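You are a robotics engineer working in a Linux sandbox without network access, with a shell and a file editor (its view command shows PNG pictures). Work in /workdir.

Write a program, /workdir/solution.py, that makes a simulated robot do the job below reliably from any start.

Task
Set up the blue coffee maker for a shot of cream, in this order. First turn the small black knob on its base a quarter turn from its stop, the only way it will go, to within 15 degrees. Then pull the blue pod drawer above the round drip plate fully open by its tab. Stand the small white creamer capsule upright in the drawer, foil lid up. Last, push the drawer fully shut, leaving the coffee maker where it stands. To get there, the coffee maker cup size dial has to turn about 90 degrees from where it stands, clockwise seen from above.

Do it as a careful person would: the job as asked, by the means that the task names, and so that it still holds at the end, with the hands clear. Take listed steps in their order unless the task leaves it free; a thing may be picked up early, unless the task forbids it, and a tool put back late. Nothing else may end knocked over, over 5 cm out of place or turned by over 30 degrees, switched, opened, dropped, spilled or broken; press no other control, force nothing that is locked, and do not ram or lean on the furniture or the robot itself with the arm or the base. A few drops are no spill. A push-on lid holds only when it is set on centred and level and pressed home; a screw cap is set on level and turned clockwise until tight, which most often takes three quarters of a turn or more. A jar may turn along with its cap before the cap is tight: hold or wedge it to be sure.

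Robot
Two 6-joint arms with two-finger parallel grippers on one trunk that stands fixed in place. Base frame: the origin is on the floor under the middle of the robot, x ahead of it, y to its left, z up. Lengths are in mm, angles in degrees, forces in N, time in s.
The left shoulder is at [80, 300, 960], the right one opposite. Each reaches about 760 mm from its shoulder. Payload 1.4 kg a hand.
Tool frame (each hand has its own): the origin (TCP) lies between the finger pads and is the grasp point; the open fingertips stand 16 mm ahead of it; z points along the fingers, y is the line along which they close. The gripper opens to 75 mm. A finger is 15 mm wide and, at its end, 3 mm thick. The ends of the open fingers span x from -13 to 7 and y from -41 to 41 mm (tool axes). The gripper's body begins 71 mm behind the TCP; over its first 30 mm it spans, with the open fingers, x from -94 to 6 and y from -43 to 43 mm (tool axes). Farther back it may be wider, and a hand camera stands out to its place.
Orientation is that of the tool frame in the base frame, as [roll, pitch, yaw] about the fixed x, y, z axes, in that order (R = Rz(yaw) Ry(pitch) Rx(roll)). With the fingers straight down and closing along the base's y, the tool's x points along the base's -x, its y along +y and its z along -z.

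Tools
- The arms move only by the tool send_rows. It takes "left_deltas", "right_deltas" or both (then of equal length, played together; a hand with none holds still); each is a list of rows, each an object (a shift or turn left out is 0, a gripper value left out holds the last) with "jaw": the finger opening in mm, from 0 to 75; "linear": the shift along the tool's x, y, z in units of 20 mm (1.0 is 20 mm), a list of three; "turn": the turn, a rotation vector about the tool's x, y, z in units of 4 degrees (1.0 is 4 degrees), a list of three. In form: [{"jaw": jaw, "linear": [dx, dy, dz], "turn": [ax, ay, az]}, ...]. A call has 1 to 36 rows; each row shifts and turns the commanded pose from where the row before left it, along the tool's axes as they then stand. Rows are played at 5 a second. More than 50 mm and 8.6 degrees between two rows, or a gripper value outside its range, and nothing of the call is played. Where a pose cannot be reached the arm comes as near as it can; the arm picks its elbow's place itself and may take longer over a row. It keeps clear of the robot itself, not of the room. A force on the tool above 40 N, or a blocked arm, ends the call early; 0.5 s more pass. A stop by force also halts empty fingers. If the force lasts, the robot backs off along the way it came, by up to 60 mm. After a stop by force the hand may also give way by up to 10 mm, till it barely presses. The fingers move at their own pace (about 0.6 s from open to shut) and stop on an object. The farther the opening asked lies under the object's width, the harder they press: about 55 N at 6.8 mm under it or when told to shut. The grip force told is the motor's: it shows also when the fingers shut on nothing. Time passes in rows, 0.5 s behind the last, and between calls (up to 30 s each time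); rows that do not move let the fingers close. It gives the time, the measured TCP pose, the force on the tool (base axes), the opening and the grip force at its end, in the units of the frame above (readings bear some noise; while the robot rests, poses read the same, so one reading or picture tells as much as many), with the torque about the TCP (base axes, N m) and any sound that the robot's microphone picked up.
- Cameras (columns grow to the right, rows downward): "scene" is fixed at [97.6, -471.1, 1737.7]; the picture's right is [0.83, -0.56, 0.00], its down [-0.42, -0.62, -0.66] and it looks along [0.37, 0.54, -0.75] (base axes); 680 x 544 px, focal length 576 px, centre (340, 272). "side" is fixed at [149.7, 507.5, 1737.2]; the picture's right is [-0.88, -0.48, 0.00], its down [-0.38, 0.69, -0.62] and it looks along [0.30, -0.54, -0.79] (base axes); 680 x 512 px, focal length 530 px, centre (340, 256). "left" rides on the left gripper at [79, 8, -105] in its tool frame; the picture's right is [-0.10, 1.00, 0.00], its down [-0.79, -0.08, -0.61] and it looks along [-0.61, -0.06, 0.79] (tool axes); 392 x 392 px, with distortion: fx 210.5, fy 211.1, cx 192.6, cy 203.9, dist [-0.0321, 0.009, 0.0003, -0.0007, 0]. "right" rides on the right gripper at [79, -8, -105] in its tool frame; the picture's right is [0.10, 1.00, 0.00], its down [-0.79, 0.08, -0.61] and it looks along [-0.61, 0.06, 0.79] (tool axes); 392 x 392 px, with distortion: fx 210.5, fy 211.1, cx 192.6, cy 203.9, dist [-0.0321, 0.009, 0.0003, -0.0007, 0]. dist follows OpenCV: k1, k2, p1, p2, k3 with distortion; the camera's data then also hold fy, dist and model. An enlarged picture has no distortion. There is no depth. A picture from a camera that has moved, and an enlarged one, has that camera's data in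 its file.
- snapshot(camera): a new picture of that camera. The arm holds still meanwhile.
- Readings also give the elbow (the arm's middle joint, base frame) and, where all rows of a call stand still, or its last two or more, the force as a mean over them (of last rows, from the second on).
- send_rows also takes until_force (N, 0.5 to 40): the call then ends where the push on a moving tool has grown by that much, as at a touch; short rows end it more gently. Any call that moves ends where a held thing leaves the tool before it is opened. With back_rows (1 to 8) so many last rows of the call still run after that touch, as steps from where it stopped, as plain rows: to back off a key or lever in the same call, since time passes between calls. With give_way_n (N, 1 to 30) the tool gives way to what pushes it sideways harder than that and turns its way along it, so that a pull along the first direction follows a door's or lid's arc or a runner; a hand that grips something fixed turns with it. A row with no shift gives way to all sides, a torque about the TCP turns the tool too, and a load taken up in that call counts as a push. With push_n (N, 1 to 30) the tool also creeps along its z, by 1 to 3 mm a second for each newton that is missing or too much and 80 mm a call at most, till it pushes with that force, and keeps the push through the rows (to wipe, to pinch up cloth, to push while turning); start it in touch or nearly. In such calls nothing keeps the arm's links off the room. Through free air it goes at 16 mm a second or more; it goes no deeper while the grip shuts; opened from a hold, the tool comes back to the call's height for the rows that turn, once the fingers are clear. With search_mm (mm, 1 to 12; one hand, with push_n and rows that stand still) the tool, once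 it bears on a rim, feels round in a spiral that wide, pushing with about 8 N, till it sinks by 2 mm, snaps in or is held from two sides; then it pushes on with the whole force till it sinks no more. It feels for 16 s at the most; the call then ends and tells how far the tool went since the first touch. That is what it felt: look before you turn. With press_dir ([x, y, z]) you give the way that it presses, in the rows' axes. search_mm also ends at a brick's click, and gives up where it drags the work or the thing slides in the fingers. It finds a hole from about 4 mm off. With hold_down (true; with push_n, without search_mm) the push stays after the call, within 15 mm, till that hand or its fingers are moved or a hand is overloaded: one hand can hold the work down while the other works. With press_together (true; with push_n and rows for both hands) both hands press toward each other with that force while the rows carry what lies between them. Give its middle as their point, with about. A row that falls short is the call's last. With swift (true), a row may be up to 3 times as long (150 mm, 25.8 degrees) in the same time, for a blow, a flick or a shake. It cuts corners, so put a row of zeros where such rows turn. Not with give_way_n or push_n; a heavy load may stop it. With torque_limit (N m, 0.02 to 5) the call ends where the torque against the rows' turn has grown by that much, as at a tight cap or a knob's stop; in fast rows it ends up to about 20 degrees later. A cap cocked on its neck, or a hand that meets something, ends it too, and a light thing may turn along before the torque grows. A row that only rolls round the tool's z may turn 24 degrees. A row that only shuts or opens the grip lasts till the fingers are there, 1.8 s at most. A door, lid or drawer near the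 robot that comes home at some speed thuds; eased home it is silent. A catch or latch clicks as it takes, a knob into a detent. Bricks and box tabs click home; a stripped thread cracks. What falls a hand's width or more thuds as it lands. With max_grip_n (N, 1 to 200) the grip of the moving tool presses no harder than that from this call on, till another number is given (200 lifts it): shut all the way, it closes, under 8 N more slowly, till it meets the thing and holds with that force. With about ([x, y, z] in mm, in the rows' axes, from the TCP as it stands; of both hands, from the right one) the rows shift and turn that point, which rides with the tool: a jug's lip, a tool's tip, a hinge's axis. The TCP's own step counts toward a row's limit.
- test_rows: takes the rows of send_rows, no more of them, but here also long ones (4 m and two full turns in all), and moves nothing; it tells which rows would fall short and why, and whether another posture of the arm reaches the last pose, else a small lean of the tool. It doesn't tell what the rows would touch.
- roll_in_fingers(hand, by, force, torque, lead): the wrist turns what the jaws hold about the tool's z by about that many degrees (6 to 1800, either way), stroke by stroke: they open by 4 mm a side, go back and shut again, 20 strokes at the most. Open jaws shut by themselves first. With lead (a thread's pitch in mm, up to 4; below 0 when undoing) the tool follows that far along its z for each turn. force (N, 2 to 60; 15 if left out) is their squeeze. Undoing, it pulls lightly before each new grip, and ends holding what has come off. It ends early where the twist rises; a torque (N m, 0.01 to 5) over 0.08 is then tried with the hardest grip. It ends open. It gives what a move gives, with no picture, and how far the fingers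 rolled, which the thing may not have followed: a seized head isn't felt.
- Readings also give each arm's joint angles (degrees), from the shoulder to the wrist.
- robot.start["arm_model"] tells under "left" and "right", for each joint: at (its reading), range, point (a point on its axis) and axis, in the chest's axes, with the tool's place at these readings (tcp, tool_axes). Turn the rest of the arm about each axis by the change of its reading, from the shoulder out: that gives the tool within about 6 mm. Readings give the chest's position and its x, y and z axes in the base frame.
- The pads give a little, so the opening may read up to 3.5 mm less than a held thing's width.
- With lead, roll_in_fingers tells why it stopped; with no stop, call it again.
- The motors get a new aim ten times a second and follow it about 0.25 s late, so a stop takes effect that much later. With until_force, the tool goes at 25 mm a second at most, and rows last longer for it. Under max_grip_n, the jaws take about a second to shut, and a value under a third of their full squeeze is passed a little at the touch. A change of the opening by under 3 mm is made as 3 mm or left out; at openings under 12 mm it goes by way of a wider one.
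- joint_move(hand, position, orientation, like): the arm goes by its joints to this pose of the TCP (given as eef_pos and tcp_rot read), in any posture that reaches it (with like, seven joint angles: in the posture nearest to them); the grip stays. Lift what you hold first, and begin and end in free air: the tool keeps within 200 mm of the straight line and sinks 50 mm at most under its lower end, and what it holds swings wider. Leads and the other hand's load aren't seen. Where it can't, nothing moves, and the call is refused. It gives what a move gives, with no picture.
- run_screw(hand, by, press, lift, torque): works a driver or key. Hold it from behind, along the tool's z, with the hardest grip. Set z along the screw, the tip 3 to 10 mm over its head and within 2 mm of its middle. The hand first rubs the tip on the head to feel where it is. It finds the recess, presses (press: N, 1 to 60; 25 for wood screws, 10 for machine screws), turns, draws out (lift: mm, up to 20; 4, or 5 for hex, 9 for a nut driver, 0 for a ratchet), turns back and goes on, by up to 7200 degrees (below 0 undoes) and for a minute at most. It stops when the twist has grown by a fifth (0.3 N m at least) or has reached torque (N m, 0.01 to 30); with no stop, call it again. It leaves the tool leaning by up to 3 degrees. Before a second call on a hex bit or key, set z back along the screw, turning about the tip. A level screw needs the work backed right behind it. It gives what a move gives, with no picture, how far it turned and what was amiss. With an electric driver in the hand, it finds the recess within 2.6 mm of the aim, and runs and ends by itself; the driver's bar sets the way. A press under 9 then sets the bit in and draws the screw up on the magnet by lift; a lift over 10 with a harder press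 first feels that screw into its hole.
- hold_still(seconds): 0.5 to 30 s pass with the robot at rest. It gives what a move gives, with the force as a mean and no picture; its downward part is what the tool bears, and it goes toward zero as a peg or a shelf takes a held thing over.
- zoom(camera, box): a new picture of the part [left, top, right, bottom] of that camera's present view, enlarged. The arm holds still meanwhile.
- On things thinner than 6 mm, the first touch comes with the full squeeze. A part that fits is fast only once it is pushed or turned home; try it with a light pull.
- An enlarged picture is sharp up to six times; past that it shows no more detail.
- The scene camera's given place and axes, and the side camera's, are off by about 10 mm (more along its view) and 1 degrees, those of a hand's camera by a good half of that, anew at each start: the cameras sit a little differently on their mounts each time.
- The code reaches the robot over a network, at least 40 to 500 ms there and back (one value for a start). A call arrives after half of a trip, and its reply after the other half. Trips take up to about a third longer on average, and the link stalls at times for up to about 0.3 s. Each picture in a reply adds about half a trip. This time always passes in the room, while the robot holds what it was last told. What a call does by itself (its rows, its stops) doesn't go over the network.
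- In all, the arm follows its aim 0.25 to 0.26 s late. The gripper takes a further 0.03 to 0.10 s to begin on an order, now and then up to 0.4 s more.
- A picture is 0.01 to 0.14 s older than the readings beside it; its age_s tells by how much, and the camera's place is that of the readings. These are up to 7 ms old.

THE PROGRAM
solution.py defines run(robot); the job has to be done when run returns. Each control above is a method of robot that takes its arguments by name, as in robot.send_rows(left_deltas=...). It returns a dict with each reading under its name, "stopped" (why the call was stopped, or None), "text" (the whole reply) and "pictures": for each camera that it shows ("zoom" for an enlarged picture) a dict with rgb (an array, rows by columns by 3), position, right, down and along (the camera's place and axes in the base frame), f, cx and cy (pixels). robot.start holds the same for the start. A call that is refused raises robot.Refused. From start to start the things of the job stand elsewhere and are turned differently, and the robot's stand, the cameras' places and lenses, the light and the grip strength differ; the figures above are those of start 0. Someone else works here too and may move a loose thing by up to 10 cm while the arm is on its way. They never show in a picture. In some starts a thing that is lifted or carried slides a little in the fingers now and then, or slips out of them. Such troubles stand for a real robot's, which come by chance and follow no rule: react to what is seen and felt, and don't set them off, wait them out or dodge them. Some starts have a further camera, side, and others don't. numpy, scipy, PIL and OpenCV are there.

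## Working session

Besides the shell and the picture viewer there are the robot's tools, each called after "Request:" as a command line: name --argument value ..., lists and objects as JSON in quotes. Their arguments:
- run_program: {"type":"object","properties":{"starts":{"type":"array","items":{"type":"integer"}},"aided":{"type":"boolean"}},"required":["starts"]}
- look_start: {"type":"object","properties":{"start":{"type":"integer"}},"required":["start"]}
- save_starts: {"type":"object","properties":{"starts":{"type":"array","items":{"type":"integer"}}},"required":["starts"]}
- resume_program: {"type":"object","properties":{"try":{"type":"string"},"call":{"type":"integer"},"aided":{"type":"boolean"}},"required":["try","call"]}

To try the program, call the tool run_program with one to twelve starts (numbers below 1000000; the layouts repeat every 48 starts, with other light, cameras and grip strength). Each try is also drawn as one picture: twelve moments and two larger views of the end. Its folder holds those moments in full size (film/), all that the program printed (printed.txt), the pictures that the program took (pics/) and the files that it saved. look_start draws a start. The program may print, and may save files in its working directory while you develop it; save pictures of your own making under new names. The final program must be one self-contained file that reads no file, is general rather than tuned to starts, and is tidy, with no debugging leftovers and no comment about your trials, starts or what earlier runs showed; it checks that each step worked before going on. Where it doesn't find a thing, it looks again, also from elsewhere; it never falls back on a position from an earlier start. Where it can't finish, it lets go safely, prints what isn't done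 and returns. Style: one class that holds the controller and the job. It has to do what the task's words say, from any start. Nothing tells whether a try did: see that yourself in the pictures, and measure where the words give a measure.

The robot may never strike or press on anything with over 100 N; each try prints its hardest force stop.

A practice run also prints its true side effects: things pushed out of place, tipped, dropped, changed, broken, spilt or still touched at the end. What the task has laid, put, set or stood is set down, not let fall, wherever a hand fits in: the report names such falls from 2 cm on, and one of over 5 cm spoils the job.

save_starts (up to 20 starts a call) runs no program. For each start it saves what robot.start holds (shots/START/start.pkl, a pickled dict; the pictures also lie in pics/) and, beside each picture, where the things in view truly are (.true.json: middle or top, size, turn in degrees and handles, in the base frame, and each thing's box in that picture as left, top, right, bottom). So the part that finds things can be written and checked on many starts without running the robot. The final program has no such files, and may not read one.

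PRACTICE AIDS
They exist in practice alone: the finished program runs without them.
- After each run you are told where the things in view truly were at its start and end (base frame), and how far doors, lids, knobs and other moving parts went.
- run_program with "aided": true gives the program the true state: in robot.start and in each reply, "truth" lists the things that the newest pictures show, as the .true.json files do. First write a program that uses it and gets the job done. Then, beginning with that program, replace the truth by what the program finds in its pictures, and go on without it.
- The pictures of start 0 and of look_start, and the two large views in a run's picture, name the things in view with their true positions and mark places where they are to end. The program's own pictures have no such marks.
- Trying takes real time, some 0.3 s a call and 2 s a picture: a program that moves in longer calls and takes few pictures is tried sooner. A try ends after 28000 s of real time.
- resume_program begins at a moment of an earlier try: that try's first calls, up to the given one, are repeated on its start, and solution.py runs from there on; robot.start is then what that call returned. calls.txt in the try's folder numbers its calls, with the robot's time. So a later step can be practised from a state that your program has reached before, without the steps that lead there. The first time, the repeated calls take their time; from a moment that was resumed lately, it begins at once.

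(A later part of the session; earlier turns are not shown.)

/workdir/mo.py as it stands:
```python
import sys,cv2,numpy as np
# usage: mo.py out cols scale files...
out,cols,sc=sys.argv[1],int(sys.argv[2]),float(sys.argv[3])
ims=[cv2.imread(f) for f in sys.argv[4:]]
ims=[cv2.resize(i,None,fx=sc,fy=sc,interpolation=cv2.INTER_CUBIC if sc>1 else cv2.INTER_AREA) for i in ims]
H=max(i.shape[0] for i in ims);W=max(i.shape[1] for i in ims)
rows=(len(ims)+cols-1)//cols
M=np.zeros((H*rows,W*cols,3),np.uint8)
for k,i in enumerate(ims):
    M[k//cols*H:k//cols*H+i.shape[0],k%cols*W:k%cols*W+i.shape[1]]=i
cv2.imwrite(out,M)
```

```bash
cd /workdir; cat src/b_vision.py; cat src/z_debug.py
```

```text
# ---------------------------------------------------------------- pictures

BLUE_STEP = np.array([-1.0, 0.0, 1.0])
DARK_STEP = np.full(3, -1 / 6)


def camera_of(picture):
    """Pose of a picture's camera as it is given, in the base frame."""
    left, _, right = np.linalg.svd(np.array([picture["right"], picture["down"], picture["along"]], float).T)
    return pose_of(picture["position"], left @ right)


def view_of(picture):
    rgb = cv2.GaussianBlur(picture["rgb"].astype(np.float32), (0, 0), 0.8)
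    return SimpleNamespace(f=picture["f"], centre=np.array([picture["cx"], picture["cy"]]), rgb=rgb,
                           logs=np.log(rgb + 12), size=np.array(rgb.shape[1::-1]),
                           hidden=np.zeros(rgb.shape[:2], np.uint8))


def project(view, camera, points):
    local = (points - camera[:3, 3]) @ camera[:3, :3]
    return view.centre + view.f * local[..., :2] / np.maximum(local[..., 2:], 1)


def rays(view, camera, pixels):
    return np.c_[(pixels - view.centre) / view.f, np.ones(len(pixels))] @ camera[:3, :3].T


def sample(image, pixels):
    return cv2.remap(image, pixels.astype(np.float32), None, cv2.INTER_LINEAR, borderMode=cv2.BORDER_REPLICATE)


def in_sight(view, pixels, border=6):
    inside = ((pixels > border) & (pixels < view.size - 1 - border)).all(-1)
    index = np.clip(np.round(pixels).astype(int), 0, view.size - 1)
    return inside & (view.hidden[index[..., 1], index[..., 0]] == 0)


def hide(view, camera, points, margin):
    """Marks the part of a view that a convex body covers as telling nothing."""
    hull = cv2.convexHull(project(view, camera, points).astype(np.int32))
    cv2.fillConvexPoly(view.hidden, hull, 1)
    cv2.polylines(view.hidden, [hull], True, 1, int(2 * margin) + 1)


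def first_hit(parts, view, camera, pixels):
    """Index of the solid that each pixel shows, or -1."""
    directions = rays(view, camera, pixels)
    depth, index = np.full(len(pixels), np.inf), np.full(len(pixels), -1)
    for number, part in enumerate(parts):
        corners = project(view, camera, part.corners)
        near = np.flatnonzero(((pixels >= corners.min(0)) & (pixels <= corners.max(0))).all(1))
        slope = directions[near] @ part.planes[:, :3].T
        meets = -(part.planes[:, :3] @ camera[:3, 3] + part.planes[:, 3]) / np.where(slope == 0, 1e-9, slope)
        enters, leaves = np.where(slope < 0, meets, 0).max(1), np.where(slope >= 0, meets, np.inf).min(1)
        hit = (enters < leaves) & (enters < depth[near])
        depth[near[hit]], index[near[hit]] = enters[hit], number
    return index


def contours(parts, view, camera, drawn=None, gap=5):
    """Visible outlines of solids: points, outward picture normals, and the materials inside and outside."""
    found = []
    for number in range(len(parts)) if drawn is None else drawn:
        corners = parts[number].corners
        pixels = project(view, camera, corners)
        start = cv2.convexHull(pixels.astype(np.float32), returnPoints=False)[:, 0]
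        end = np.roll(start, -1)
        sides = pixels[end] - pixels[start]
        lengths = np.linalg.norm(sides, axis=1) + 1e-9
        run = np.r_[0, np.cumsum(lengths)]
        at = np.linspace(0, run[-1], int(np.clip(run[-1] / gap, 24, 600)), endpoint=False)
        side = np.searchsorted(run, at, "right") - 1
        normals = sides[side, ::-1] * [1, -1] / lengths[side, None]
        normals *= np.sign(np.sum(normals * (pixels[start[side]] - pixels[start].mean(0)), 1))[:, None]
        first, last, share = corners[start[side]], corners[end[side]], (at - run[side]) / lengths[side]
        depths = [np.maximum((points - camera[:3, 3]) @ camera[:3, 2], 1) for points in (first, last)]
        share = share * depths[0] / (share * depths[0] + (1 - share) * depths[1])
        found.append(np.c_[first + share[:, None] * (last - first), normals, np.full(len(at), number)])
    found = np.vstack(found)
    points, normals, numbers = found[:, :3], found[:, 3:5], found[:, 5]
    pixels = project(view, camera, points)
    hits = first_hit(parts, view, camera, np.vstack([pixels + k * normals for k in (-0.3, 0.7, -2.5, 2.5)]))
    hits = hits.reshape(4, -1)
    inner, outer, deep, wide = np.array([part.material for part in parts] + [AIR])[hits]
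    keep = (hits[0] == numbers) & (inner == deep) & (outer == wide) & (inner != outer)
    return points[keep], normals[keep], inner[keep], outer[keep]


def blue_edges(parts, drawn=None):
    """Edge model of where blue parts meet anything else. Its normals point away from the blue."""
    def outline(view, camera):
        points, normals, inner, outer = contours(parts, view, camera, drawn)
        keep = (inner == BLUE) | (outer == BLUE)
        return points[keep], (normals * np.where(inner == BLUE, 1, -1)[:, None])[keep]
    return SimpleNamespace(outline=outline, step=BLUE_STEP, pivot=MIDDLE)


def capsule_edges(drawn=None):
    """Edge model of the capsule, on a ground of any colour."""
    def outline(view, camera):
        points, normals, _, outer = contours(CAPSULE, view, camera, drawn, gap=4)
        return points[outer == AIR], normals[outer == AIR]
    return SimpleNamespace(outline=outline, step=None, pivot=np.array([0, 0, CAPSULE_HEIGHT]))


def finger_edges(width):
    """Edge model of the dark fingers in their own hand's camera."""
    def outline(view, camera):
        points, normals = [], []
        for side, line in zip((1, -1), on_both_fingers(FINGER_OUTLINE, width)):
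            for first, last, count in zip(line, line[1:], (14, 10, 3, 5, 20)):
                along = np.diff(project(view, camera, np.array([first, last])), axis=0)[0]
                points.append(first + (np.arange(count)[:, None] + 0.5) / count * (last - first))
                normals.append(np.tile(side * along[::-1] * [-1, 1] / np.linalg.norm(along), (count, 1)))
        return np.vstack(points), np.vstack(normals)
    return SimpleNamespace(outline=outline, step=DARK_STEP, pivot=np.array([79.0, 0, -105]))


def find_edges(view, model, camera, reach):
    """Looks along each outline normal for the edge: points, normals, offsets in pixels and strengths from 0 to 1."""
    points, normals = model.outline(view, camera)
    pixels = project(view, camera, points)
    seen = in_sight(view, pixels)
    points, normals, pixels = points[seen], normals[seen], pixels[seen]
    if not len(points):
        return points, normals, np.zeros(0), np.zeros(0)
    offsets = np.arange(-reach - 3, reach + 4)
    probes = pixels[:, None] + offsets[:, None] * normals[:, None]
    across = (normals[:, ::-1] * [1, -1])[:, None]
    logs, rgb = (sum(sample(image, probes + k * across) for k in (-1, 0, 1)) / 3 for image in (view.logs, view.rgb))
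    middle = np.arange(3, len(offsets) - 3)
    steps = sum(logs[:, middle - k] - logs[:, middle + k] for k in (1, 2, 3)) / 3
    steps = np.abs(steps).max(2) if model.step is None else steps @ model.step
    best = np.argmax(np.minimum(steps, 0.25 + 0.2 * steps) * (1 - 0.3 * (offsets[middle] / reach) ** 2), 1)
    rows = np.arange(len(points))
    profile = rgb[rows[:, None], middle[best, None] + np.arange(-3, 4)]
    profile -= profile[:, -1:]
    inside = np.einsum("ijk,ik->ij", profile, profile[:, 0]) / (np.sum(profile[:, 0] ** 2, 1, keepdims=True) + 1e-6)
    return (points, normals, offsets[middle[best]] + np.clip(inside, 0, 1).sum(1) - 3.5,
            np.clip((steps[rows, best] - 0.04) / 0.12, 0, 1))


def sensitivity(view, camera, points, normals, pivot):
    """Pixels along the normals for each mm and degree that the model moves about its pivot."""
    local = (points - camera[:3, 3]) @ camera[:3, :3]
    depth = np.maximum(local[:, 2:], 1)
    pull = np.c_[normals, -np.sum(normals * local[:, :2] / depth, 1)] * view.f / depth @ camera[:3, :3].T
    return np.c_[pull, np.radians(np.cross(points - pivot, pull))]


def displaced(camera, motion, pivot):
    """The camera in the frame of a model that has made a motion (shift, rotation vector) about its pivot."""
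    rotation = spin(motion[3:])
    return inverse(pose_of(pivot + motion[:3] - rotation @ pivot, rotation)) @ camera


def motion_between(camera, later, pivot):
    change = camera @ inverse(later)
    return np.r_[carried(change, pivot) - pivot, spin_of(change[:3, :3])]


def edge_field(view, step, blur):
    """Direction of the colour step at each pixel, with a length near 1 on clear edges."""
    logs = cv2.GaussianBlur(view.logs, (0, 0), blur)
    slopes = np.stack([cv2.Sobel(logs, -1, 1, 0), cv2.Sobel(logs, -1, 0, 1)], -1) * blur / 8
    if step is None:
        strongest = np.argmax(np.sum(slopes ** 2, -1), -1)[..., None, None]
        field = np.take_along_axis(slopes, strongest, 2)[:, :, 0]
    else:
        field = -np.einsum("ijkl,k->ijl", slopes, step)
    field /= np.linalg.norm(field, axis=2, keepdims=True) + 0.03
    field[view.hidden > 0] = 0
    field[[0, -1]] = field[:, [0, -1]] = 0
    return field


def match(view, model, camera, reach, scales, rolls=(0,), blur=3):
    """Best shifted, scaled and rolled copy of the outline: its score, points and pixels."""
    points, normals = model.outline(view, camera)
    every = len(points) // 250 + 1
    points, normals = points[::every], normals[::every]
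    if len(points) < 8:
        return 0.0, points, None
    pixels, field = project(view, camera, points), edge_field(view, model.step, blur)
    axis = np.arange(-(reach // blur), reach // blur + 1) * blur
    shifts = np.array(list(itertools.product(axis, axis)))
    best = (-np.inf,)
    for scale, roll in itertools.product(scales, rolls):
        turn = spin([0, 0, roll])[:2, :2].T
        copies = pixels.mean(0) + scale * (pixels - pixels.mean(0)) @ turn + shifts[:, None]
        index = np.clip(np.round(copies).astype(int), 0, view.size - 1)
        agreement = np.einsum("ijk,jk->ij", field[index[..., 1], index[..., 0]], normals @ turn)
        scores = (np.abs(agreement) if model.step is None else agreement).mean(1)
        if scores.max() > best[0]:
            best = scores.max(), points, copies[np.argmax(scores)]
    return best


def align(view, model, prior, stiffness, points, pixels):
    """The camera near the prior one that shows the points at the pixels."""
    camera = prior
    for _ in range(4):
        slopes = np.vstack([sensitivity(view, camera, points, np.tile(axis, (len(points), 1)), model.pivot)
                            for axis in np.eye(2)])
        misses = (pixels - project(view, camera, points)).T.ravel()
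        weight = 0.3 / len(points)
        pull = weight * slopes.T @ misses - stiffness @ motion_between(prior, camera, model.pivot)
        camera = displaced(camera, np.linalg.solve(weight * slopes.T @ slopes + stiffness, pull), model.pivot)
    return camera


def refine(view, model, camera, prior, stiffness):
    """Draws the outline onto the picture's edges. The quality is the share of it that ends on a clear edge."""
    result = SimpleNamespace(camera=camera, quality=0.0, count=0, information=np.zeros((6, 6)))
    for reach in (10, 7, 5, 4, 3, 3):
        points, normals, offsets, strengths = find_edges(view, model, camera, reach)
        if len(points) < 12:
            return SimpleNamespace(camera=camera, quality=0.0, count=0, information=np.zeros((6, 6)))
        slopes = sensitivity(view, camera, points, normals, model.pivot)
        drift, motion = motion_between(prior, camera, model.pivot), np.zeros(6)
        for spread in np.maximum(reach / np.array([1, 2, 3, 4, 4]), 1.3):
            weights = 0.15 * strengths / (1 + ((offsets - slopes @ motion) / spread) ** 2) ** 2
            information = slopes.T @ (slopes * weights[:, None])
            motion = np.linalg.solve(information + stiffness, slopes.T @ (weights * offsets) - stiffness @ drift)
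        camera = displaced(camera, motion, model.pivot)
        quality = np.mean(strengths * (np.abs(offsets - slopes @ motion) < 1.6))
        result = SimpleNamespace(camera=camera, quality=quality, count=len(points), information=information)
    return result


def fit(view, model, prior, covariance, reach, scales=(0.94, 1, 1.06), rolls=(0,)):
    """Fits an edge model both from the prior camera and from the best match within reach; gives the better fit."""
    stiffness = np.linalg.inv(covariance)
    starts = [prior]
    _, points, pixels = match(view, model, prior, int(reach), scales, rolls)
    if pixels is not None:
        starts.append(align(view, model, prior, stiffness, points, pixels))
    return max((refine(view, model, start, prior, stiffness) for start in starts), key=lambda found: found.quality)


def spread(*deviations):
    return np.diag(np.square(np.array(deviations, float)))


def search_machine(view, camera):
    """Looks for the coffee maker among the blue patches of a whole picture: the camera in its frame, or None."""
    blueness = cv2.GaussianBlur(view.logs @ BLUE_STEP, (0, 0), 2)
    mask = cv2.morphologyEx(np.uint8(blueness > np.median(blueness) + 0.22), cv2.MORPH_OPEN, np.ones((5, 5)))
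    _, _, stats, centres = cv2.connectedComponentsWithStats(mask)
    model, loose = blue_edges(machine_parts(0)), np.linalg.inv(spread(300, 300, 300, 1, 1, 6))
    best = None
    for patch in 1 + np.argsort(-stats[1:, cv2.CC_STAT_AREA])[:4]:
        if stats[patch, cv2.CC_STAT_AREA] < 500:
            break
        depth = view.f * 165 / np.sqrt(stats[patch, cv2.CC_STAT_AREA])
        middle = camera[:3, 3] + depth * rays(view, camera, centres[patch][None])[0]
        guesses = []
        for yaw in range(-72, 73, 12):
            turn = spin([0, 0, yaw])
            prior = inverse(pose_of(middle - turn @ [25, 0, 130], turn)) @ camera
            guesses.append((prior, *match(view, model, prior, 45, 1.07 ** np.arange(-5, 6))))
        for prior, _, points, pixels in sorted(guesses, key=lambda guess: -guess[1])[:3]:
            if pixels is not None:
                start = align(view, model, prior, loose, points, pixels)
                found = refine(view, model, start, start, loose)
                if best is None or found.quality > best.quality:
                    best = found
        if best is not None and best.quality > 0.5:
            break
    return best.camera if best is not None and best.quality > 0.35 else None


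def flattened(view, camera, middle, half, pitch):
    """A level square about a point as seen from above: its colours, which of them are seen, and their places."""
    axis = np.arange(-half, half + pitch / 2, pitch)
    places = np.asarray(middle, float) + np.stack([*np.meshgrid(axis, axis), np.zeros((len(axis),) * 2)], -1)
    pixels = project(view, camera, places)
    return sample(view.rgb, pixels), in_sight(view, pixels, 1), places


def pointer_angle(view, camera):
    """Heading of the white mark on the knob, or None where it is not clearly seen."""
    top = np.r_[KNOB[:2], KNOB_TOP]
    rgb, seen, places = flattened(view, camera, top, 16, 0.2)
    offsets, grey = places[..., :2] - top[:2], rgb.min(2)
    radius = np.linalg.norm(offsets, axis=2)
    thin = cv2.morphologyEx(grey, cv2.MORPH_TOPHAT, cv2.getStructuringElement(cv2.MORPH_ELLIPSE, (25, 25)))
    bright = np.percentile(thin[radius < 8], 97)
    if not seen[radius < 9].all() or bright < 0.6 * np.median(grey[radius < 7]) + 20:
        return None
    _, labels = cv2.connectedComponents(np.uint8((thin > bright / 2) & (radius < 9.5)))
    central = labels[(radius < 7) & (labels > 0)]
    if not len(central):
        return None
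    mark = offsets[labels == np.bincount(central).argmax()]
    if not 6 < len(mark) * 0.04 < 35:
        return None
    variances, axes = np.linalg.eigh(np.cov(mark.T))
    middle, axis = mark.mean(0), axes[:, 1] * np.sign(axes[:, 1] @ mark.mean(0))
    if variances[1] < 2.5 * variances[0] or axis @ middle < 0.8 * np.hypot(*middle):
        return None
    return np.degrees(np.arctan2(axis[1], axis[0]))


def drawer_opening(view, camera):
    """How far the drawer's front stands out, or None where it is not clearly seen."""
    stiffness, best = np.linalg.inv(spread(8, 1.5, 1.5, 0.3, 0.3, 0.3)), (0, 0, None)
    for opened in np.linspace(0, TRAVEL, 13):
        model = blue_edges(machine_parts(opened), DRAWER_FRONT)
        found = refine(view, model, camera, camera, stiffness)
        if found.quality * found.count > best[0] * best[1]:
            best = found.quality, found.count, opened - motion_between(camera, found.camera, TAB - [opened, 0, 0])[0]
    return best[2] if best[0] > 0.45 else None


def disc_candidates(view, camera, middle, half, count):
    """Places in a level square where a bright disc of the capsule lid's size may lie, the likeliest first."""
    pitch = 1.5
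    rgb, seen, places = flattened(view, camera, middle, half + 25, pitch)
    flat = SimpleNamespace(logs=np.log(rgb + 12), hidden=np.uint8(~seen))
    field, grey = edge_field(flat, None, 1), rgb.mean(2)
    rim, face = np.zeros(grey.shape), []
    for heading in range(0, 360, 15):
        outward = level(heading)[:2]
        at_rim, within = (tuple(-np.round(outward[::-1] * radius / pitch).astype(int)) for radius in (19, 14.5))
        rim += np.abs(np.roll(field @ outward, at_rim, (0, 1))) / 24
        face.append(np.roll(grey, within, (0, 1)))
    score = rim * np.clip(np.percentile(face, 25, axis=0) / np.percentile(view.rgb, 95) / 0.65, 0, 1) ** 2
    score[np.abs(places - middle).max(2) > half] = 0
    peaks = (score == maximum_filter(score, 15)) & (score > 0.3)
    return places[peaks][np.argsort(-score[peaks])[:count]]


def shows_print(view, camera):
    """Whether a capsule seen from above bears the dark print of its foil lid on an even, light ground."""
    rgb, _, places = flattened(view, camera, [0, 0, CAPSULE_HEIGHT], 18, 0.3)
    grey, radius = rgb.mean(2), np.linalg.norm(places[..., :2], axis=2)
    ground = np.percentile(grey[radius < 17], 70)
    dark = grey < 0.75 * ground
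    return ground > 60 and 0.06 < dark[radius < 11].mean() < 0.7 and dark[(radius > 16) & (radius < 17.5)].mean() < 0.3




# ---- development wrapper
import pickle, traceback, time
np.set_printoptions(precision=1, suppress=True, linewidth=200)
_AIM = {}; _MOV = []; _N = [0]; _LOG = []
def _overlay(view, model, camera, tag):
    im = np.clip(view.rgb, 0, 255).astype(np.uint8)[..., ::-1].copy()
    im[view.hidden > 0] = im[view.hidden > 0] * 0.85 + np.array([0, 0, 25])
    p, n, o, s = find_edges(view, model, camera, 3)
    for q, oo, ss in zip(project(view, camera, p), o, s):
        cv2.circle(im, tuple(int(x + 0.5) for x in q), 1, (0, 255, 0) if ss > 0.5 and abs(oo) < 1.6 else (0, 0, 255), -1)
    cv2.putText(im, tag, (3, 14), 0, 0.45, (0, 255, 255), 1)
    return im
_fit = fit
def fit(view, model, prior, *a, **k):
    f = _fit(view, model, prior, *a, **k); _N[0] += 1
    who = traceback.extract_stack()[-2].name
    print('   fit#%d %s q%.2f n%d motion' % (_N[0], who, f.quality, f.count), motion_between(prior, f.camera, model.pivot))
    cv2.imwrite('fit%03d.jpg' % _N[0], _overlay(view, model, f.camera, '%d %s %.2f' % (_N[0], who, f.quality)))
    _LOG.append(dict(n=_N[0], who=who, rgb=view.raw, f=view.f, centre=view.centre, hidden=np.packbits(view.hidden), prior=prior, camera=f.camera, quality=f.quality, opened=_JOB[0].opened))
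    return f
_view_of = view_of
def view_of(picture):
    v = _view_of(picture); v.raw = picture['rgb']; return v
_JOB = [None]
def _hl(T):
    return '%s h%.1f l%.1f r%.1f' % (T[:3, 3], np.degrees(np.arctan2(T[1, 1], T[0, 1])) - 90, np.degrees(np.arccos(-T[2, 2])), np.degrees(np.arcsin(T[2, 1])))
class Dev(CoffeeJob):
    def send(self, hand, rows, **options):
        ok = super().send(hand, rows, **options); r = self.reading
        aim = _AIM.get(hand, read_pose(self.robot.start, hand))
        for row in rows: aim = aim @ pose_of(20 * np.array(row.get('linear', [0, 0, 0.])), spin(4 * np.array(row.get('turn', [0, 0, 0.]))))
        _AIM[hand] = aim if ok else read_pose(r, hand); q = self.joints(hand)
        _MOV.append(dict(hand=hand, t=r['t'], n=len(rows), q=q, cmd=solve(self.arms[hand].chain, _AIM[hand], q)[0], J=forward(self.arms[hand].chain, q)[1], F=np.r_[r[hand + '_wrist_force'], r[hand + '_torque']], g=r[hand + '_gripper_force']))
        snd = [l for l in r['text'].split('\n') if any(w in l.lower() for w in ('sound', 'click', 'thud', 'heard'))]
        print('t%.1f %s %s n%d' % (r['t'], traceback.extract_stack()[-3].name if traceback.extract_stack()[-2].name != 'grip' else 'grip', hand[0], len(rows)), _hl(self.tool(hand)), 'F', np.array(r[hand + '_wrist_force']), 'w', r[hand + '_width'], r[hand + '_gripper_force'], r['stopped'] or '', *snd)
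        return ok
    def look(self, hand):
        a = self.tool(hand); v = super().look(hand); b = self.tool(hand)
        print('      look', hand[0], 'FAILED' if v is None else '', 'shift', (b - a)[:3, 3], spin_of(b[:3, :3] @ a[:3, :3].T))
        return v
def _traced(name):
    def method(self, *a, **k):
        r = getattr(CoffeeJob, name)(self, *a, **k)
        print('>>', name, *[x for x in a if isinstance(x, (str, int, float))], '->', (_hl(r[0]), round(r[1])) if name == 'easiest' else np.round(r, 1) if isinstance(r, float) else r,
              *([_hl(self.tool(a[0]) @ self.arms[a[0]].load @ np.diag([-1, 1, -1, 1])), self.arms[a[0]].load[:3, 3]] if name == 'check_load' and r else []))
        return r
    setattr(Dev, name, method)
for _n in 'read_dial read_drawer spot_capsule sight_capsule check_load stroke easiest pick capsule_in_drawer'.split(): _traced(_n)
def run(robot):
    job = _JOB[0] = Dev(robot); t0 = time.process_time()
    try: job.run()
    finally:
        pickle.dump(_MOV, open('mov.pkl', 'wb')); pickle.dump(_LOG, open('fits.pkl', 'wb')); print('cpu %.0f' % (time.process_time() - t0)); print(('.' * 99 + '\n') * 0)
```

```bash
cd /workdir; cat runs/009_start26/printed.txt | cut -c1-200 | head -125; python3 mo.py /tmp/m.png 2 1 runs/009_start26/film/0{7,8,9}_*.png runs/009_start26/film/10_*.png; python3 -c "
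import cv2;print(cv2.imread('/tmp/m.png').shape)"
```

```text
   fit#1 refit q0.73 n411 motion [ 0.2  0.  -0.5 -0.1 -0.1  0. ]
   fit#2 refit q0.65 n384 motion [-2.1  1.3  0.8  0.2  0.1 -0.1]
>> read_dial -> 60.1
t10.6 move l n11 [-408.3  181.6  134.4] h-2.0 l53.9 r-0.2 F [0.3 0.2 1.8] w 74.9 0.0 
t15.2 move l n11 [-223.1   89.5  182.6] h-24.7 l63.4 r0.5 F [-5.7  1.9 -4.7] w 74.9 0.1 
   fit#3 calibrate q0.80 n88 motion [-1.  -0.2  8.2  0.2  0.1 -0.3]
   fit#4 look q0.67 n164 motion [-4.   7.8  5.2  0.5 -0.1  2.2]
      look l  shift [ 7.5 -0.3 -5.6] [-0.5  0.1 -2.2]
t20.6 move l n6 [-194.3   23.2  151.5] h-8.8 l60.2 r0.5 F [-3.9  3.  -3.4] w 74.9 0.0 
   fit#5 look q0.86 n164 motion [-2.4 -1.3  1.3 -0.3 -0.7  0.2]
      look l  shift [2.9 1.6 0.5] [ 0.3  0.7 -0.2]
t25.3 move l n7 [-127.3   48.5   81.1] h-14.6 l65.0 r-0.4 F [-1.3  0.7  1.2] w 32.2 0.0 
   fit#6 look q0.56 n133 motion [ 0.1  1.8 -0.7  0.   0.1  0. ]
      look l  shift [-0.  -1.8  0.6] [-0.  -0.1 -0. ]
t27.8 move l n2 [-126.8   47.6   75.3] h-15.1 l65.0 r-0.1 F [ 1.7 -0.5  3.7] w 32.2 0.1 
t29.8 move l n5 [-94.5  43.6  54.3] h-13.4 l64.9 r0.3 F [-7.9  3.4 -1.4] w 32.2 0.1 
   fit#7 look q0.44 n105 motion [-1.1 -2.4 -0.3 -0.  -0.  -0. ]
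      look l  shift [1.  2.4 0.4] [0. 0. 0.]
t32.6 move l n4 [-81.7  39.1  50.8] h-12.6 l65.2 r-0.0 F [0.5 0.1 0.2] w 32.2 0.2 
t33.9 move l n1 [-81.6  37.7  50.7] h-13.0 l65.2 r-0.1 F [-0.4  0.1  1.1] w 32.2 0.0 
t35.1 move l n1 [-83.1  37.1  49.2] h-12.8 l64.7 r0.1 F [ 3.9 -1.2  0.8] w 32.2 0.1 
t36.5 move l n1 [-82.7  36.5  49.5] h-13.0 l64.9 r-0.0 F [2.5 0.  0.7] w 32.2 0.0 
t39.1 grip l n4 [-82.4  36.5  49.4] h-12.9 l65.1 r-0.0 F [ 0.6 -0.4  1.2] w 19.4 16.7 
t42.9 stroke l n11 [-81.8  39.9  48.7] h-43.4 l64.7 r0.6 F [-1.5  0.   0.6] w 19.4 16.2 
t44.9 grip l n4 [-82.7  38.6  48.9] h-44.0 l64.9 r0.2 F [-4.6  0.5 -1.8] w 32.4 0.1 
>> stroke 30.0 -> 30.5
t47.5 swing l n7 [-80.1  37.8  49.3] h-15.6 l64.6 r-0.0 F [ 0.2  0.  -0.4] w 32.4 0.0 
t49.0 move l n2 [-81.7  38.6  49.7] h-13.4 l65.3 r-0.3 F [ 5.6 -1.2  1. ] w 32.4 0.1 
   fit#8 look q0.59 n107 motion [-0.3 -1.5  1.4 -0.  -0.2 -0.1]
      look l  shift [ 0.1  1.5 -1.3] [0.  0.2 0.1]
t51.4 move l n1 [-83.1  36.8  48.6] h-13.0 l64.9 r-0.1 F [ 3.5 -0.6 -1.6] w 32.4 0.0 
t52.6 move l n1 [-83.1  37.1  48.7] h-13.0 l64.9 r-0.1 F [ 3.  -0.9 -1.6] w 32.4 0.0 
t53.9 move l n1 [-83.3  37.4  48.7] h-13.0 l64.8 r0.2 F [-1.   1.2 -3.7] w 32.4 0.0 
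t55.3 move l n1 [-84.4  37.   49.8] h-12.9 l64.5 r-0.0 F [12.2 -3.1  1.2] w 32.4 0.0 
t58.1 grip l n4 [-84.8  38.5  48.6] h-12.8 l64.2 r0.2 F [ 6.6 -2.2  0. ] w 19.4 16.3 
t61.4 stroke l n11 [-83.6  43.5  48.2] h-42.6 l63.9 r0.7 F [-7.7  0.1  0.2] w 19.4 16.8  heard: click
t63.5 grip l n4 [-84.5  40.5  53.5] h-43.6 l64.4 r0.2 F [-4.4 -0.6 -1.8] w 32.4 0.1 
>> stroke 29.75443485674705 -> 29.8
t66.0 swing l n7 [-80.7  39.1  48.6] h-15.8 l64.9 r-0.2 F [ 7.4 -1.6  2.4] w 32.4 0.1 
t67.5 move l n2 [-82.9  37.4  49.1] h-13.4 l64.9 r0.2 F [11.6 -2.2  1.1] w 32.4 0.0 
   fit#9 look q0.59 n109 motion [-0.2 -0.4  0.8  0.  -0.1 -0.1]
      look l  shift [ 0.   0.3 -0.8] [-0.   0.1  0.1]
t69.8 move l n1 [-83.1  37.4  48.1] h-12.9 l64.8 r0.2 F [ 1.5 -0.1 -2. ] w 32.4 0.1 
t71.1 move l n1 [-83.4  37.4  51.1] h-12.9 l65.1 r-0.2 F [ 4.5 -1.4 -0.1] w 32.4 0.1 
t74.1 grip l n4 [-83.3  38.2  51.4] h-12.7 l65.2 r-0.0 F [-1.1  1.   0.9] w 19.4 16.3 
t77.4 stroke l n11 [-82.5  42.7  51.2] h-42.4 l64.5 r0.0 F [-4.2 -0.5 -0.3] w 19.4 15.6 
t79.4 grip l n4 [-82.5  39.6  57.6] h-43.5 l65.4 r-0.1 F [-4.3  0.7 -1.2] w 32.4 0.1 
>> stroke 29.732166133709068 -> 29.7
t82.1 swing l n7 [-80.8  39.9  47.9] h-15.6 l65.1 r0.1 F [ 3.4 -1.2 -2.3] w 32.4 0.1 
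t84.3 move l n6 [-127.    47.7   76.1] h-15.2 l64.8 r0.0 F [ 5.9 -2.   0.2] w 32.4 0.1 
t87.7 move l n7 [-215.3   26.1  146.3] h-8.1 l59.9 r0.0 F [ 4.2 -2.  -0.7] w 32.4 0.0 
>> read_dial -> -30.5
>> easiest left 45 -> ('[-90.2   2.  172.6] h-14.0 l70.0 r0.0', 21)
t92.0 move l n6 [-138.7   11.   186.2] h-13.4 l71.4 r-0.6 F [-8.   3.1 -5.7] w 45.6 0.0 
   fit#10 look q0.56 n104 motion [ 0.8  4.3 -1.4  0.   0.2  0.4]
      look l  shift [-1.1 -3.5  1. ] [-0.  -0.2 -0.4]
t94.5 move l n3 [-134.2   13.4  175.2] h-14.2 l70.3 r0.2 F [-2.1  0.3 -0.8] w 45.6 0.1 
t96.5 move l n5 [-100.     5.   171.8] h-14.2 l70.2 r0.2 F [-7.9  2.7 -4.5] w 45.6 0.0 
   fit#11 look q0.43 n128 motion [ 0.   1.2  0.   0.1  0.  -0. ]
      look l  shift [-0.  -1.1 -0. ] [-0.1 -0.   0. ]
t99.3 move l n3 [-94.4   2.7 171.3] h-14.0 l69.1 r-0.1 F [-10.5   4.4  -4.4] w 45.4 0.0 
t100.6 move l n1 [-93.9   0.3 169.3] h-14.3 l68.5 r-0.4 F [-0.2 -1.5  2.4] w 45.4 0.1 
t102.0 move l n2 [-93.8  -0.8 163. ] h-14.7 l67.9 r-0.5 F [-6.8  0.8  0. ] w 45.4 0.2 
t103.5 move l n2 [-92.2  -1.1 160.3] h-14.4 l68.3 r-0.4 F [ 4.9 -4.4  6. ] w 45.4 0.1 
t106.3 grip l n4 [-91.6   1.9 161.7] h-13.6 l68.4 r0.1 F [-10.1   2.3  -0.4] w 27.8 25.9 
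t111.5 move l n20 [-173.5    0.2  162.9] h-12.9 l72.1 r-0.4 F [ 7.2 -4.6  3.1] w 27.6 24.5 
t113.5 move l n4 [-186.6    0.4  162.8] h-12.8 l72.5 r-0.4 F [ 7.2 -4.9  1.6] w 27.6 24.7 
t114.7 move l n1 [-187.    -0.7  163.1] h-12.9 l72.9 r-0.4 F [11.3 -6.6  3.3] w 27.6 24.6 
t116.8 grip l n4 [-187.2    1.4  162.9] h-13.1 l72.6 r0.4 F [ 5.  -3.4  0.9] w 44.4 0.0 
t119.0 move l n6 [-239.1   16.5  169.6] h-12.9 l72.9 r0.5 F [ 3.6 -1.5  2.3] w 44.4 0.1 
t124.0 move l n12 [-394.8  178.7  140.4] h-1.8 l56.4 r0.0 F [ 2.3 -1.4  2.2] w 44.4 0.1 
   fit#12 refit q0.72 n373 motion [-0.6 -0.4 -0.1 -0.   0.   0.3]
>> read_drawer -> 94.3
   fit#13 spot_capsule q0.93 n106 motion [ 1.  -0.4  0.1  0.  -0.   0. ]
>> spot_capsule scene 300 -> [-132.5  -97.4   -2.9]
>> easiest left 60 -> ('[-137.2  -94.7   26.3] h-30.0 l50.0 r0.0', 22)
>> easiest right 60 -> ('[-137.  -100.    26.5] h30.0 l48.0 r0.0', 26)
>> easiest left 60 -> ('[-137.2  -94.7   26.3] h-30.0 l50.0 r0.0', 22)
t133.8 move l n16 [-184.4  -62.1   67.2] h-30.1 l49.5 r0.1 F [-9.4  6.5 -3.8] w 62.4 0.1 
   fit#14 look q0.52 n150 motion [-0.4 -5.6 -0.5 -0.4  0.  -0.4]
      look l  shift [0.8 5.  0.2] [ 0.4 -0.   0.4]
   fit#15 sight_capsule q0.99 n110 motion [-2.6  0.8  1.7 -0.1 -0.3 -0. ]
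>> sight_capsule left 14 -> [-135.1  -96.6   -1.2]
t138.5 move l n9 [-157.5  -88.6   40.6] h-30.1 l49.8 r-0.2 F [-9.1  6.1 -3.2] w 62.4 0.1 
   fit#16 sight_capsule q0.98 n129 motion [-0.6 -0.5 -1.  -0.3 -0.5  0. ]
>> sight_capsule left 5 -> [-135.7  -97.2   -2.2]
t141.2 move l n4 [-137.9  -96.8   31.7] h-30.1 l50.6 r-0.1 F [-10.1   7.   -1.7] w 62.4 0.2 
   fit#17 sight_capsule q0.91 n135 motion [-0.4  0.2 -0.2 -0.3 -0.5  0. ]
>> sight_capsule left 3 -> [-136.1  -97.    -2.5]
t143.7 move l n2 [-140.5  -95.1   15.9] h-30.1 l49.1 r-0.2 F [10.2 -6.5  2.6] w 62.4 0.0 
t145.2 move l n2 [-140.7  -93.4   21.5] h-29.7 l49.5 r-0.0 F [ 6.7 -4.6  1.2] w 62.4 0.1 
t146.5 move l n1 [-141.4  -93.8   25.1] h-29.8 l49.7 r0.0 F [ 0.  -0.1 -1.4] w 62.4 0.0 
t147.8 move l n1 [-141.3  -93.7   25.3] h-30.1 l49.8 r0.1 F [-1.9  0.6 -2.1] w 62.4 0.1 
t151.4 grip l n4 [-140.6  -93.8   29.6] h-30.1 l50.5 r0.2 F [ 3.  -2.5 -0.1] w 36.0 10.7 
t153.4 move l n4 [-140.8  -94.    58.7] h-30.1 l51.8 r0.4 F [-6.3  3.8 -2.3] w 36.0 10.7 
   fit#18 check_load q0.91 n97 motion [ 1.2 -1.2 -3.6 -1.1 -1.2  0.2]
>> check_load left -> True [-132.7  -99.1   27.7] h0.1 l3.6 r-1.9 [18.5 -0.6 26.7]
>> pick left -> True
>> easiest left 46 -> ('[-110.3    0.5  185.3] h-4.0 l67.0 r0.0', 4)
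t161.1 move l n19 [-135.4   -0.2  242.2] h-4.0 l71.1 r-0.3 F [-10.2   3.7  -7.3] w 36.0 10.0 
   fit#19 look q0.14 n135 motion [ 0.4  5.5 -1.1  0.4  0.   0.7]
      look l FAILED shift [0. 0. 0.] [0. 0. 0.]
   fit#20 check_load q0.83 n104 motion [ 0.1 -0.1 -3.2  0.4  0.5 -0.7]
>> check_load left -> True [-115.2   -2.4  213.1] h23.7 l22.3 r-11.4 [20.9 -0.6 28.7]
t165.3 move l n7 [-122.3    2.9  220.4] h-3.8 l69.1 r-0.1 F [ 1.8 -1.4  4.6] w 36.0 10.0 
   fit#21 look q0.26 n116 motion [ 1.2  5.8 -1.   0.3 -0.1  0.7]
      look l FAILED shift [0. 0. 0.] [0. 0. 0.]
t168.1 move l n3 [-119.     2.6  219.5] h-4.2 l69.3 r-0.3 F [-1.   0.3  2.5] w 36.0 10.2 
t169.8 move l n3 [-117.5    2.5  218.3] h-3.9 l69.7 r-0.6 F [-2.6  1.   4. ] w 36.0 10.0 
t172.3 move l n7 [-119.     1.   216.5] h-4.1 l71.3 r-1.1 F [ 2.9 -1.6  9.7] w 36.0 10.8 
t174.4 move l n5 [-139.8    4.1  133.9] h-4.6 l55.9 r2.4 F [-10.2   6.1  -6.5] w 35.5 7.1  heard: click
t177.7 move l n11 [-129.2    2.9  162.4] h-4.2 l60.9 r1.2 F [ 6.3 -3.9  5.6] w 35.3 5.4 
t179.8 grip l n4 [-121.9    0.4  173.1] h-4.2 l63.9 r0.6 F [-2.2  0.6 -2.5] w 47.3 0.1  heard: thud, thud, thud
t182.3 move l n7 [-143.4    6.9  228.2] h-3.6 l69.4 r0.2 F [10.7 -5.   6.6] w 47.3 0.1 
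t188.0 move l n15 [-391.2  183.9  143.7] h-2.5 l56.3 r-0.1 F [ 1.9 -1.5  1.3] w 47.3 0.0 
   fit#22 spot_capsule q0.12 n90 motion [ 1.6  0.4  0.   0.  -0.   0. ]
>> spot_capsule scene 33 -> None
   fit#23 spot_capsule q0.28 n67 motion [ 2.5 -3.3  0.   0.  -0.  -0. ]
   fit#24 spot_capsule q0.31 n68 motion [ 0.9 -2.3  0.  -0.   0.   0. ]
   fit#25 spot_capsule q0.36 n69 motion [-0.2 -1.6  0.  -0.  -0.  -0. ]
   fit#26 spot_capsule q0.23 n68 motion [15.7 -2.9  0.1 -0.  -0.  -0. ]
>> spot_capsule side 33 -> None
>> capsule_in_drawer -> False
   fit#27 spot_capsule q0.25 n78 motion [-2.9 -5.7 -0.1 -0.  -0.   0. ]
   fit#28 spot_capsule q0.13 n102 motion [ 3.1 -0.6  0.   0.   0.   0. ]
(800, 1280, 3)
```

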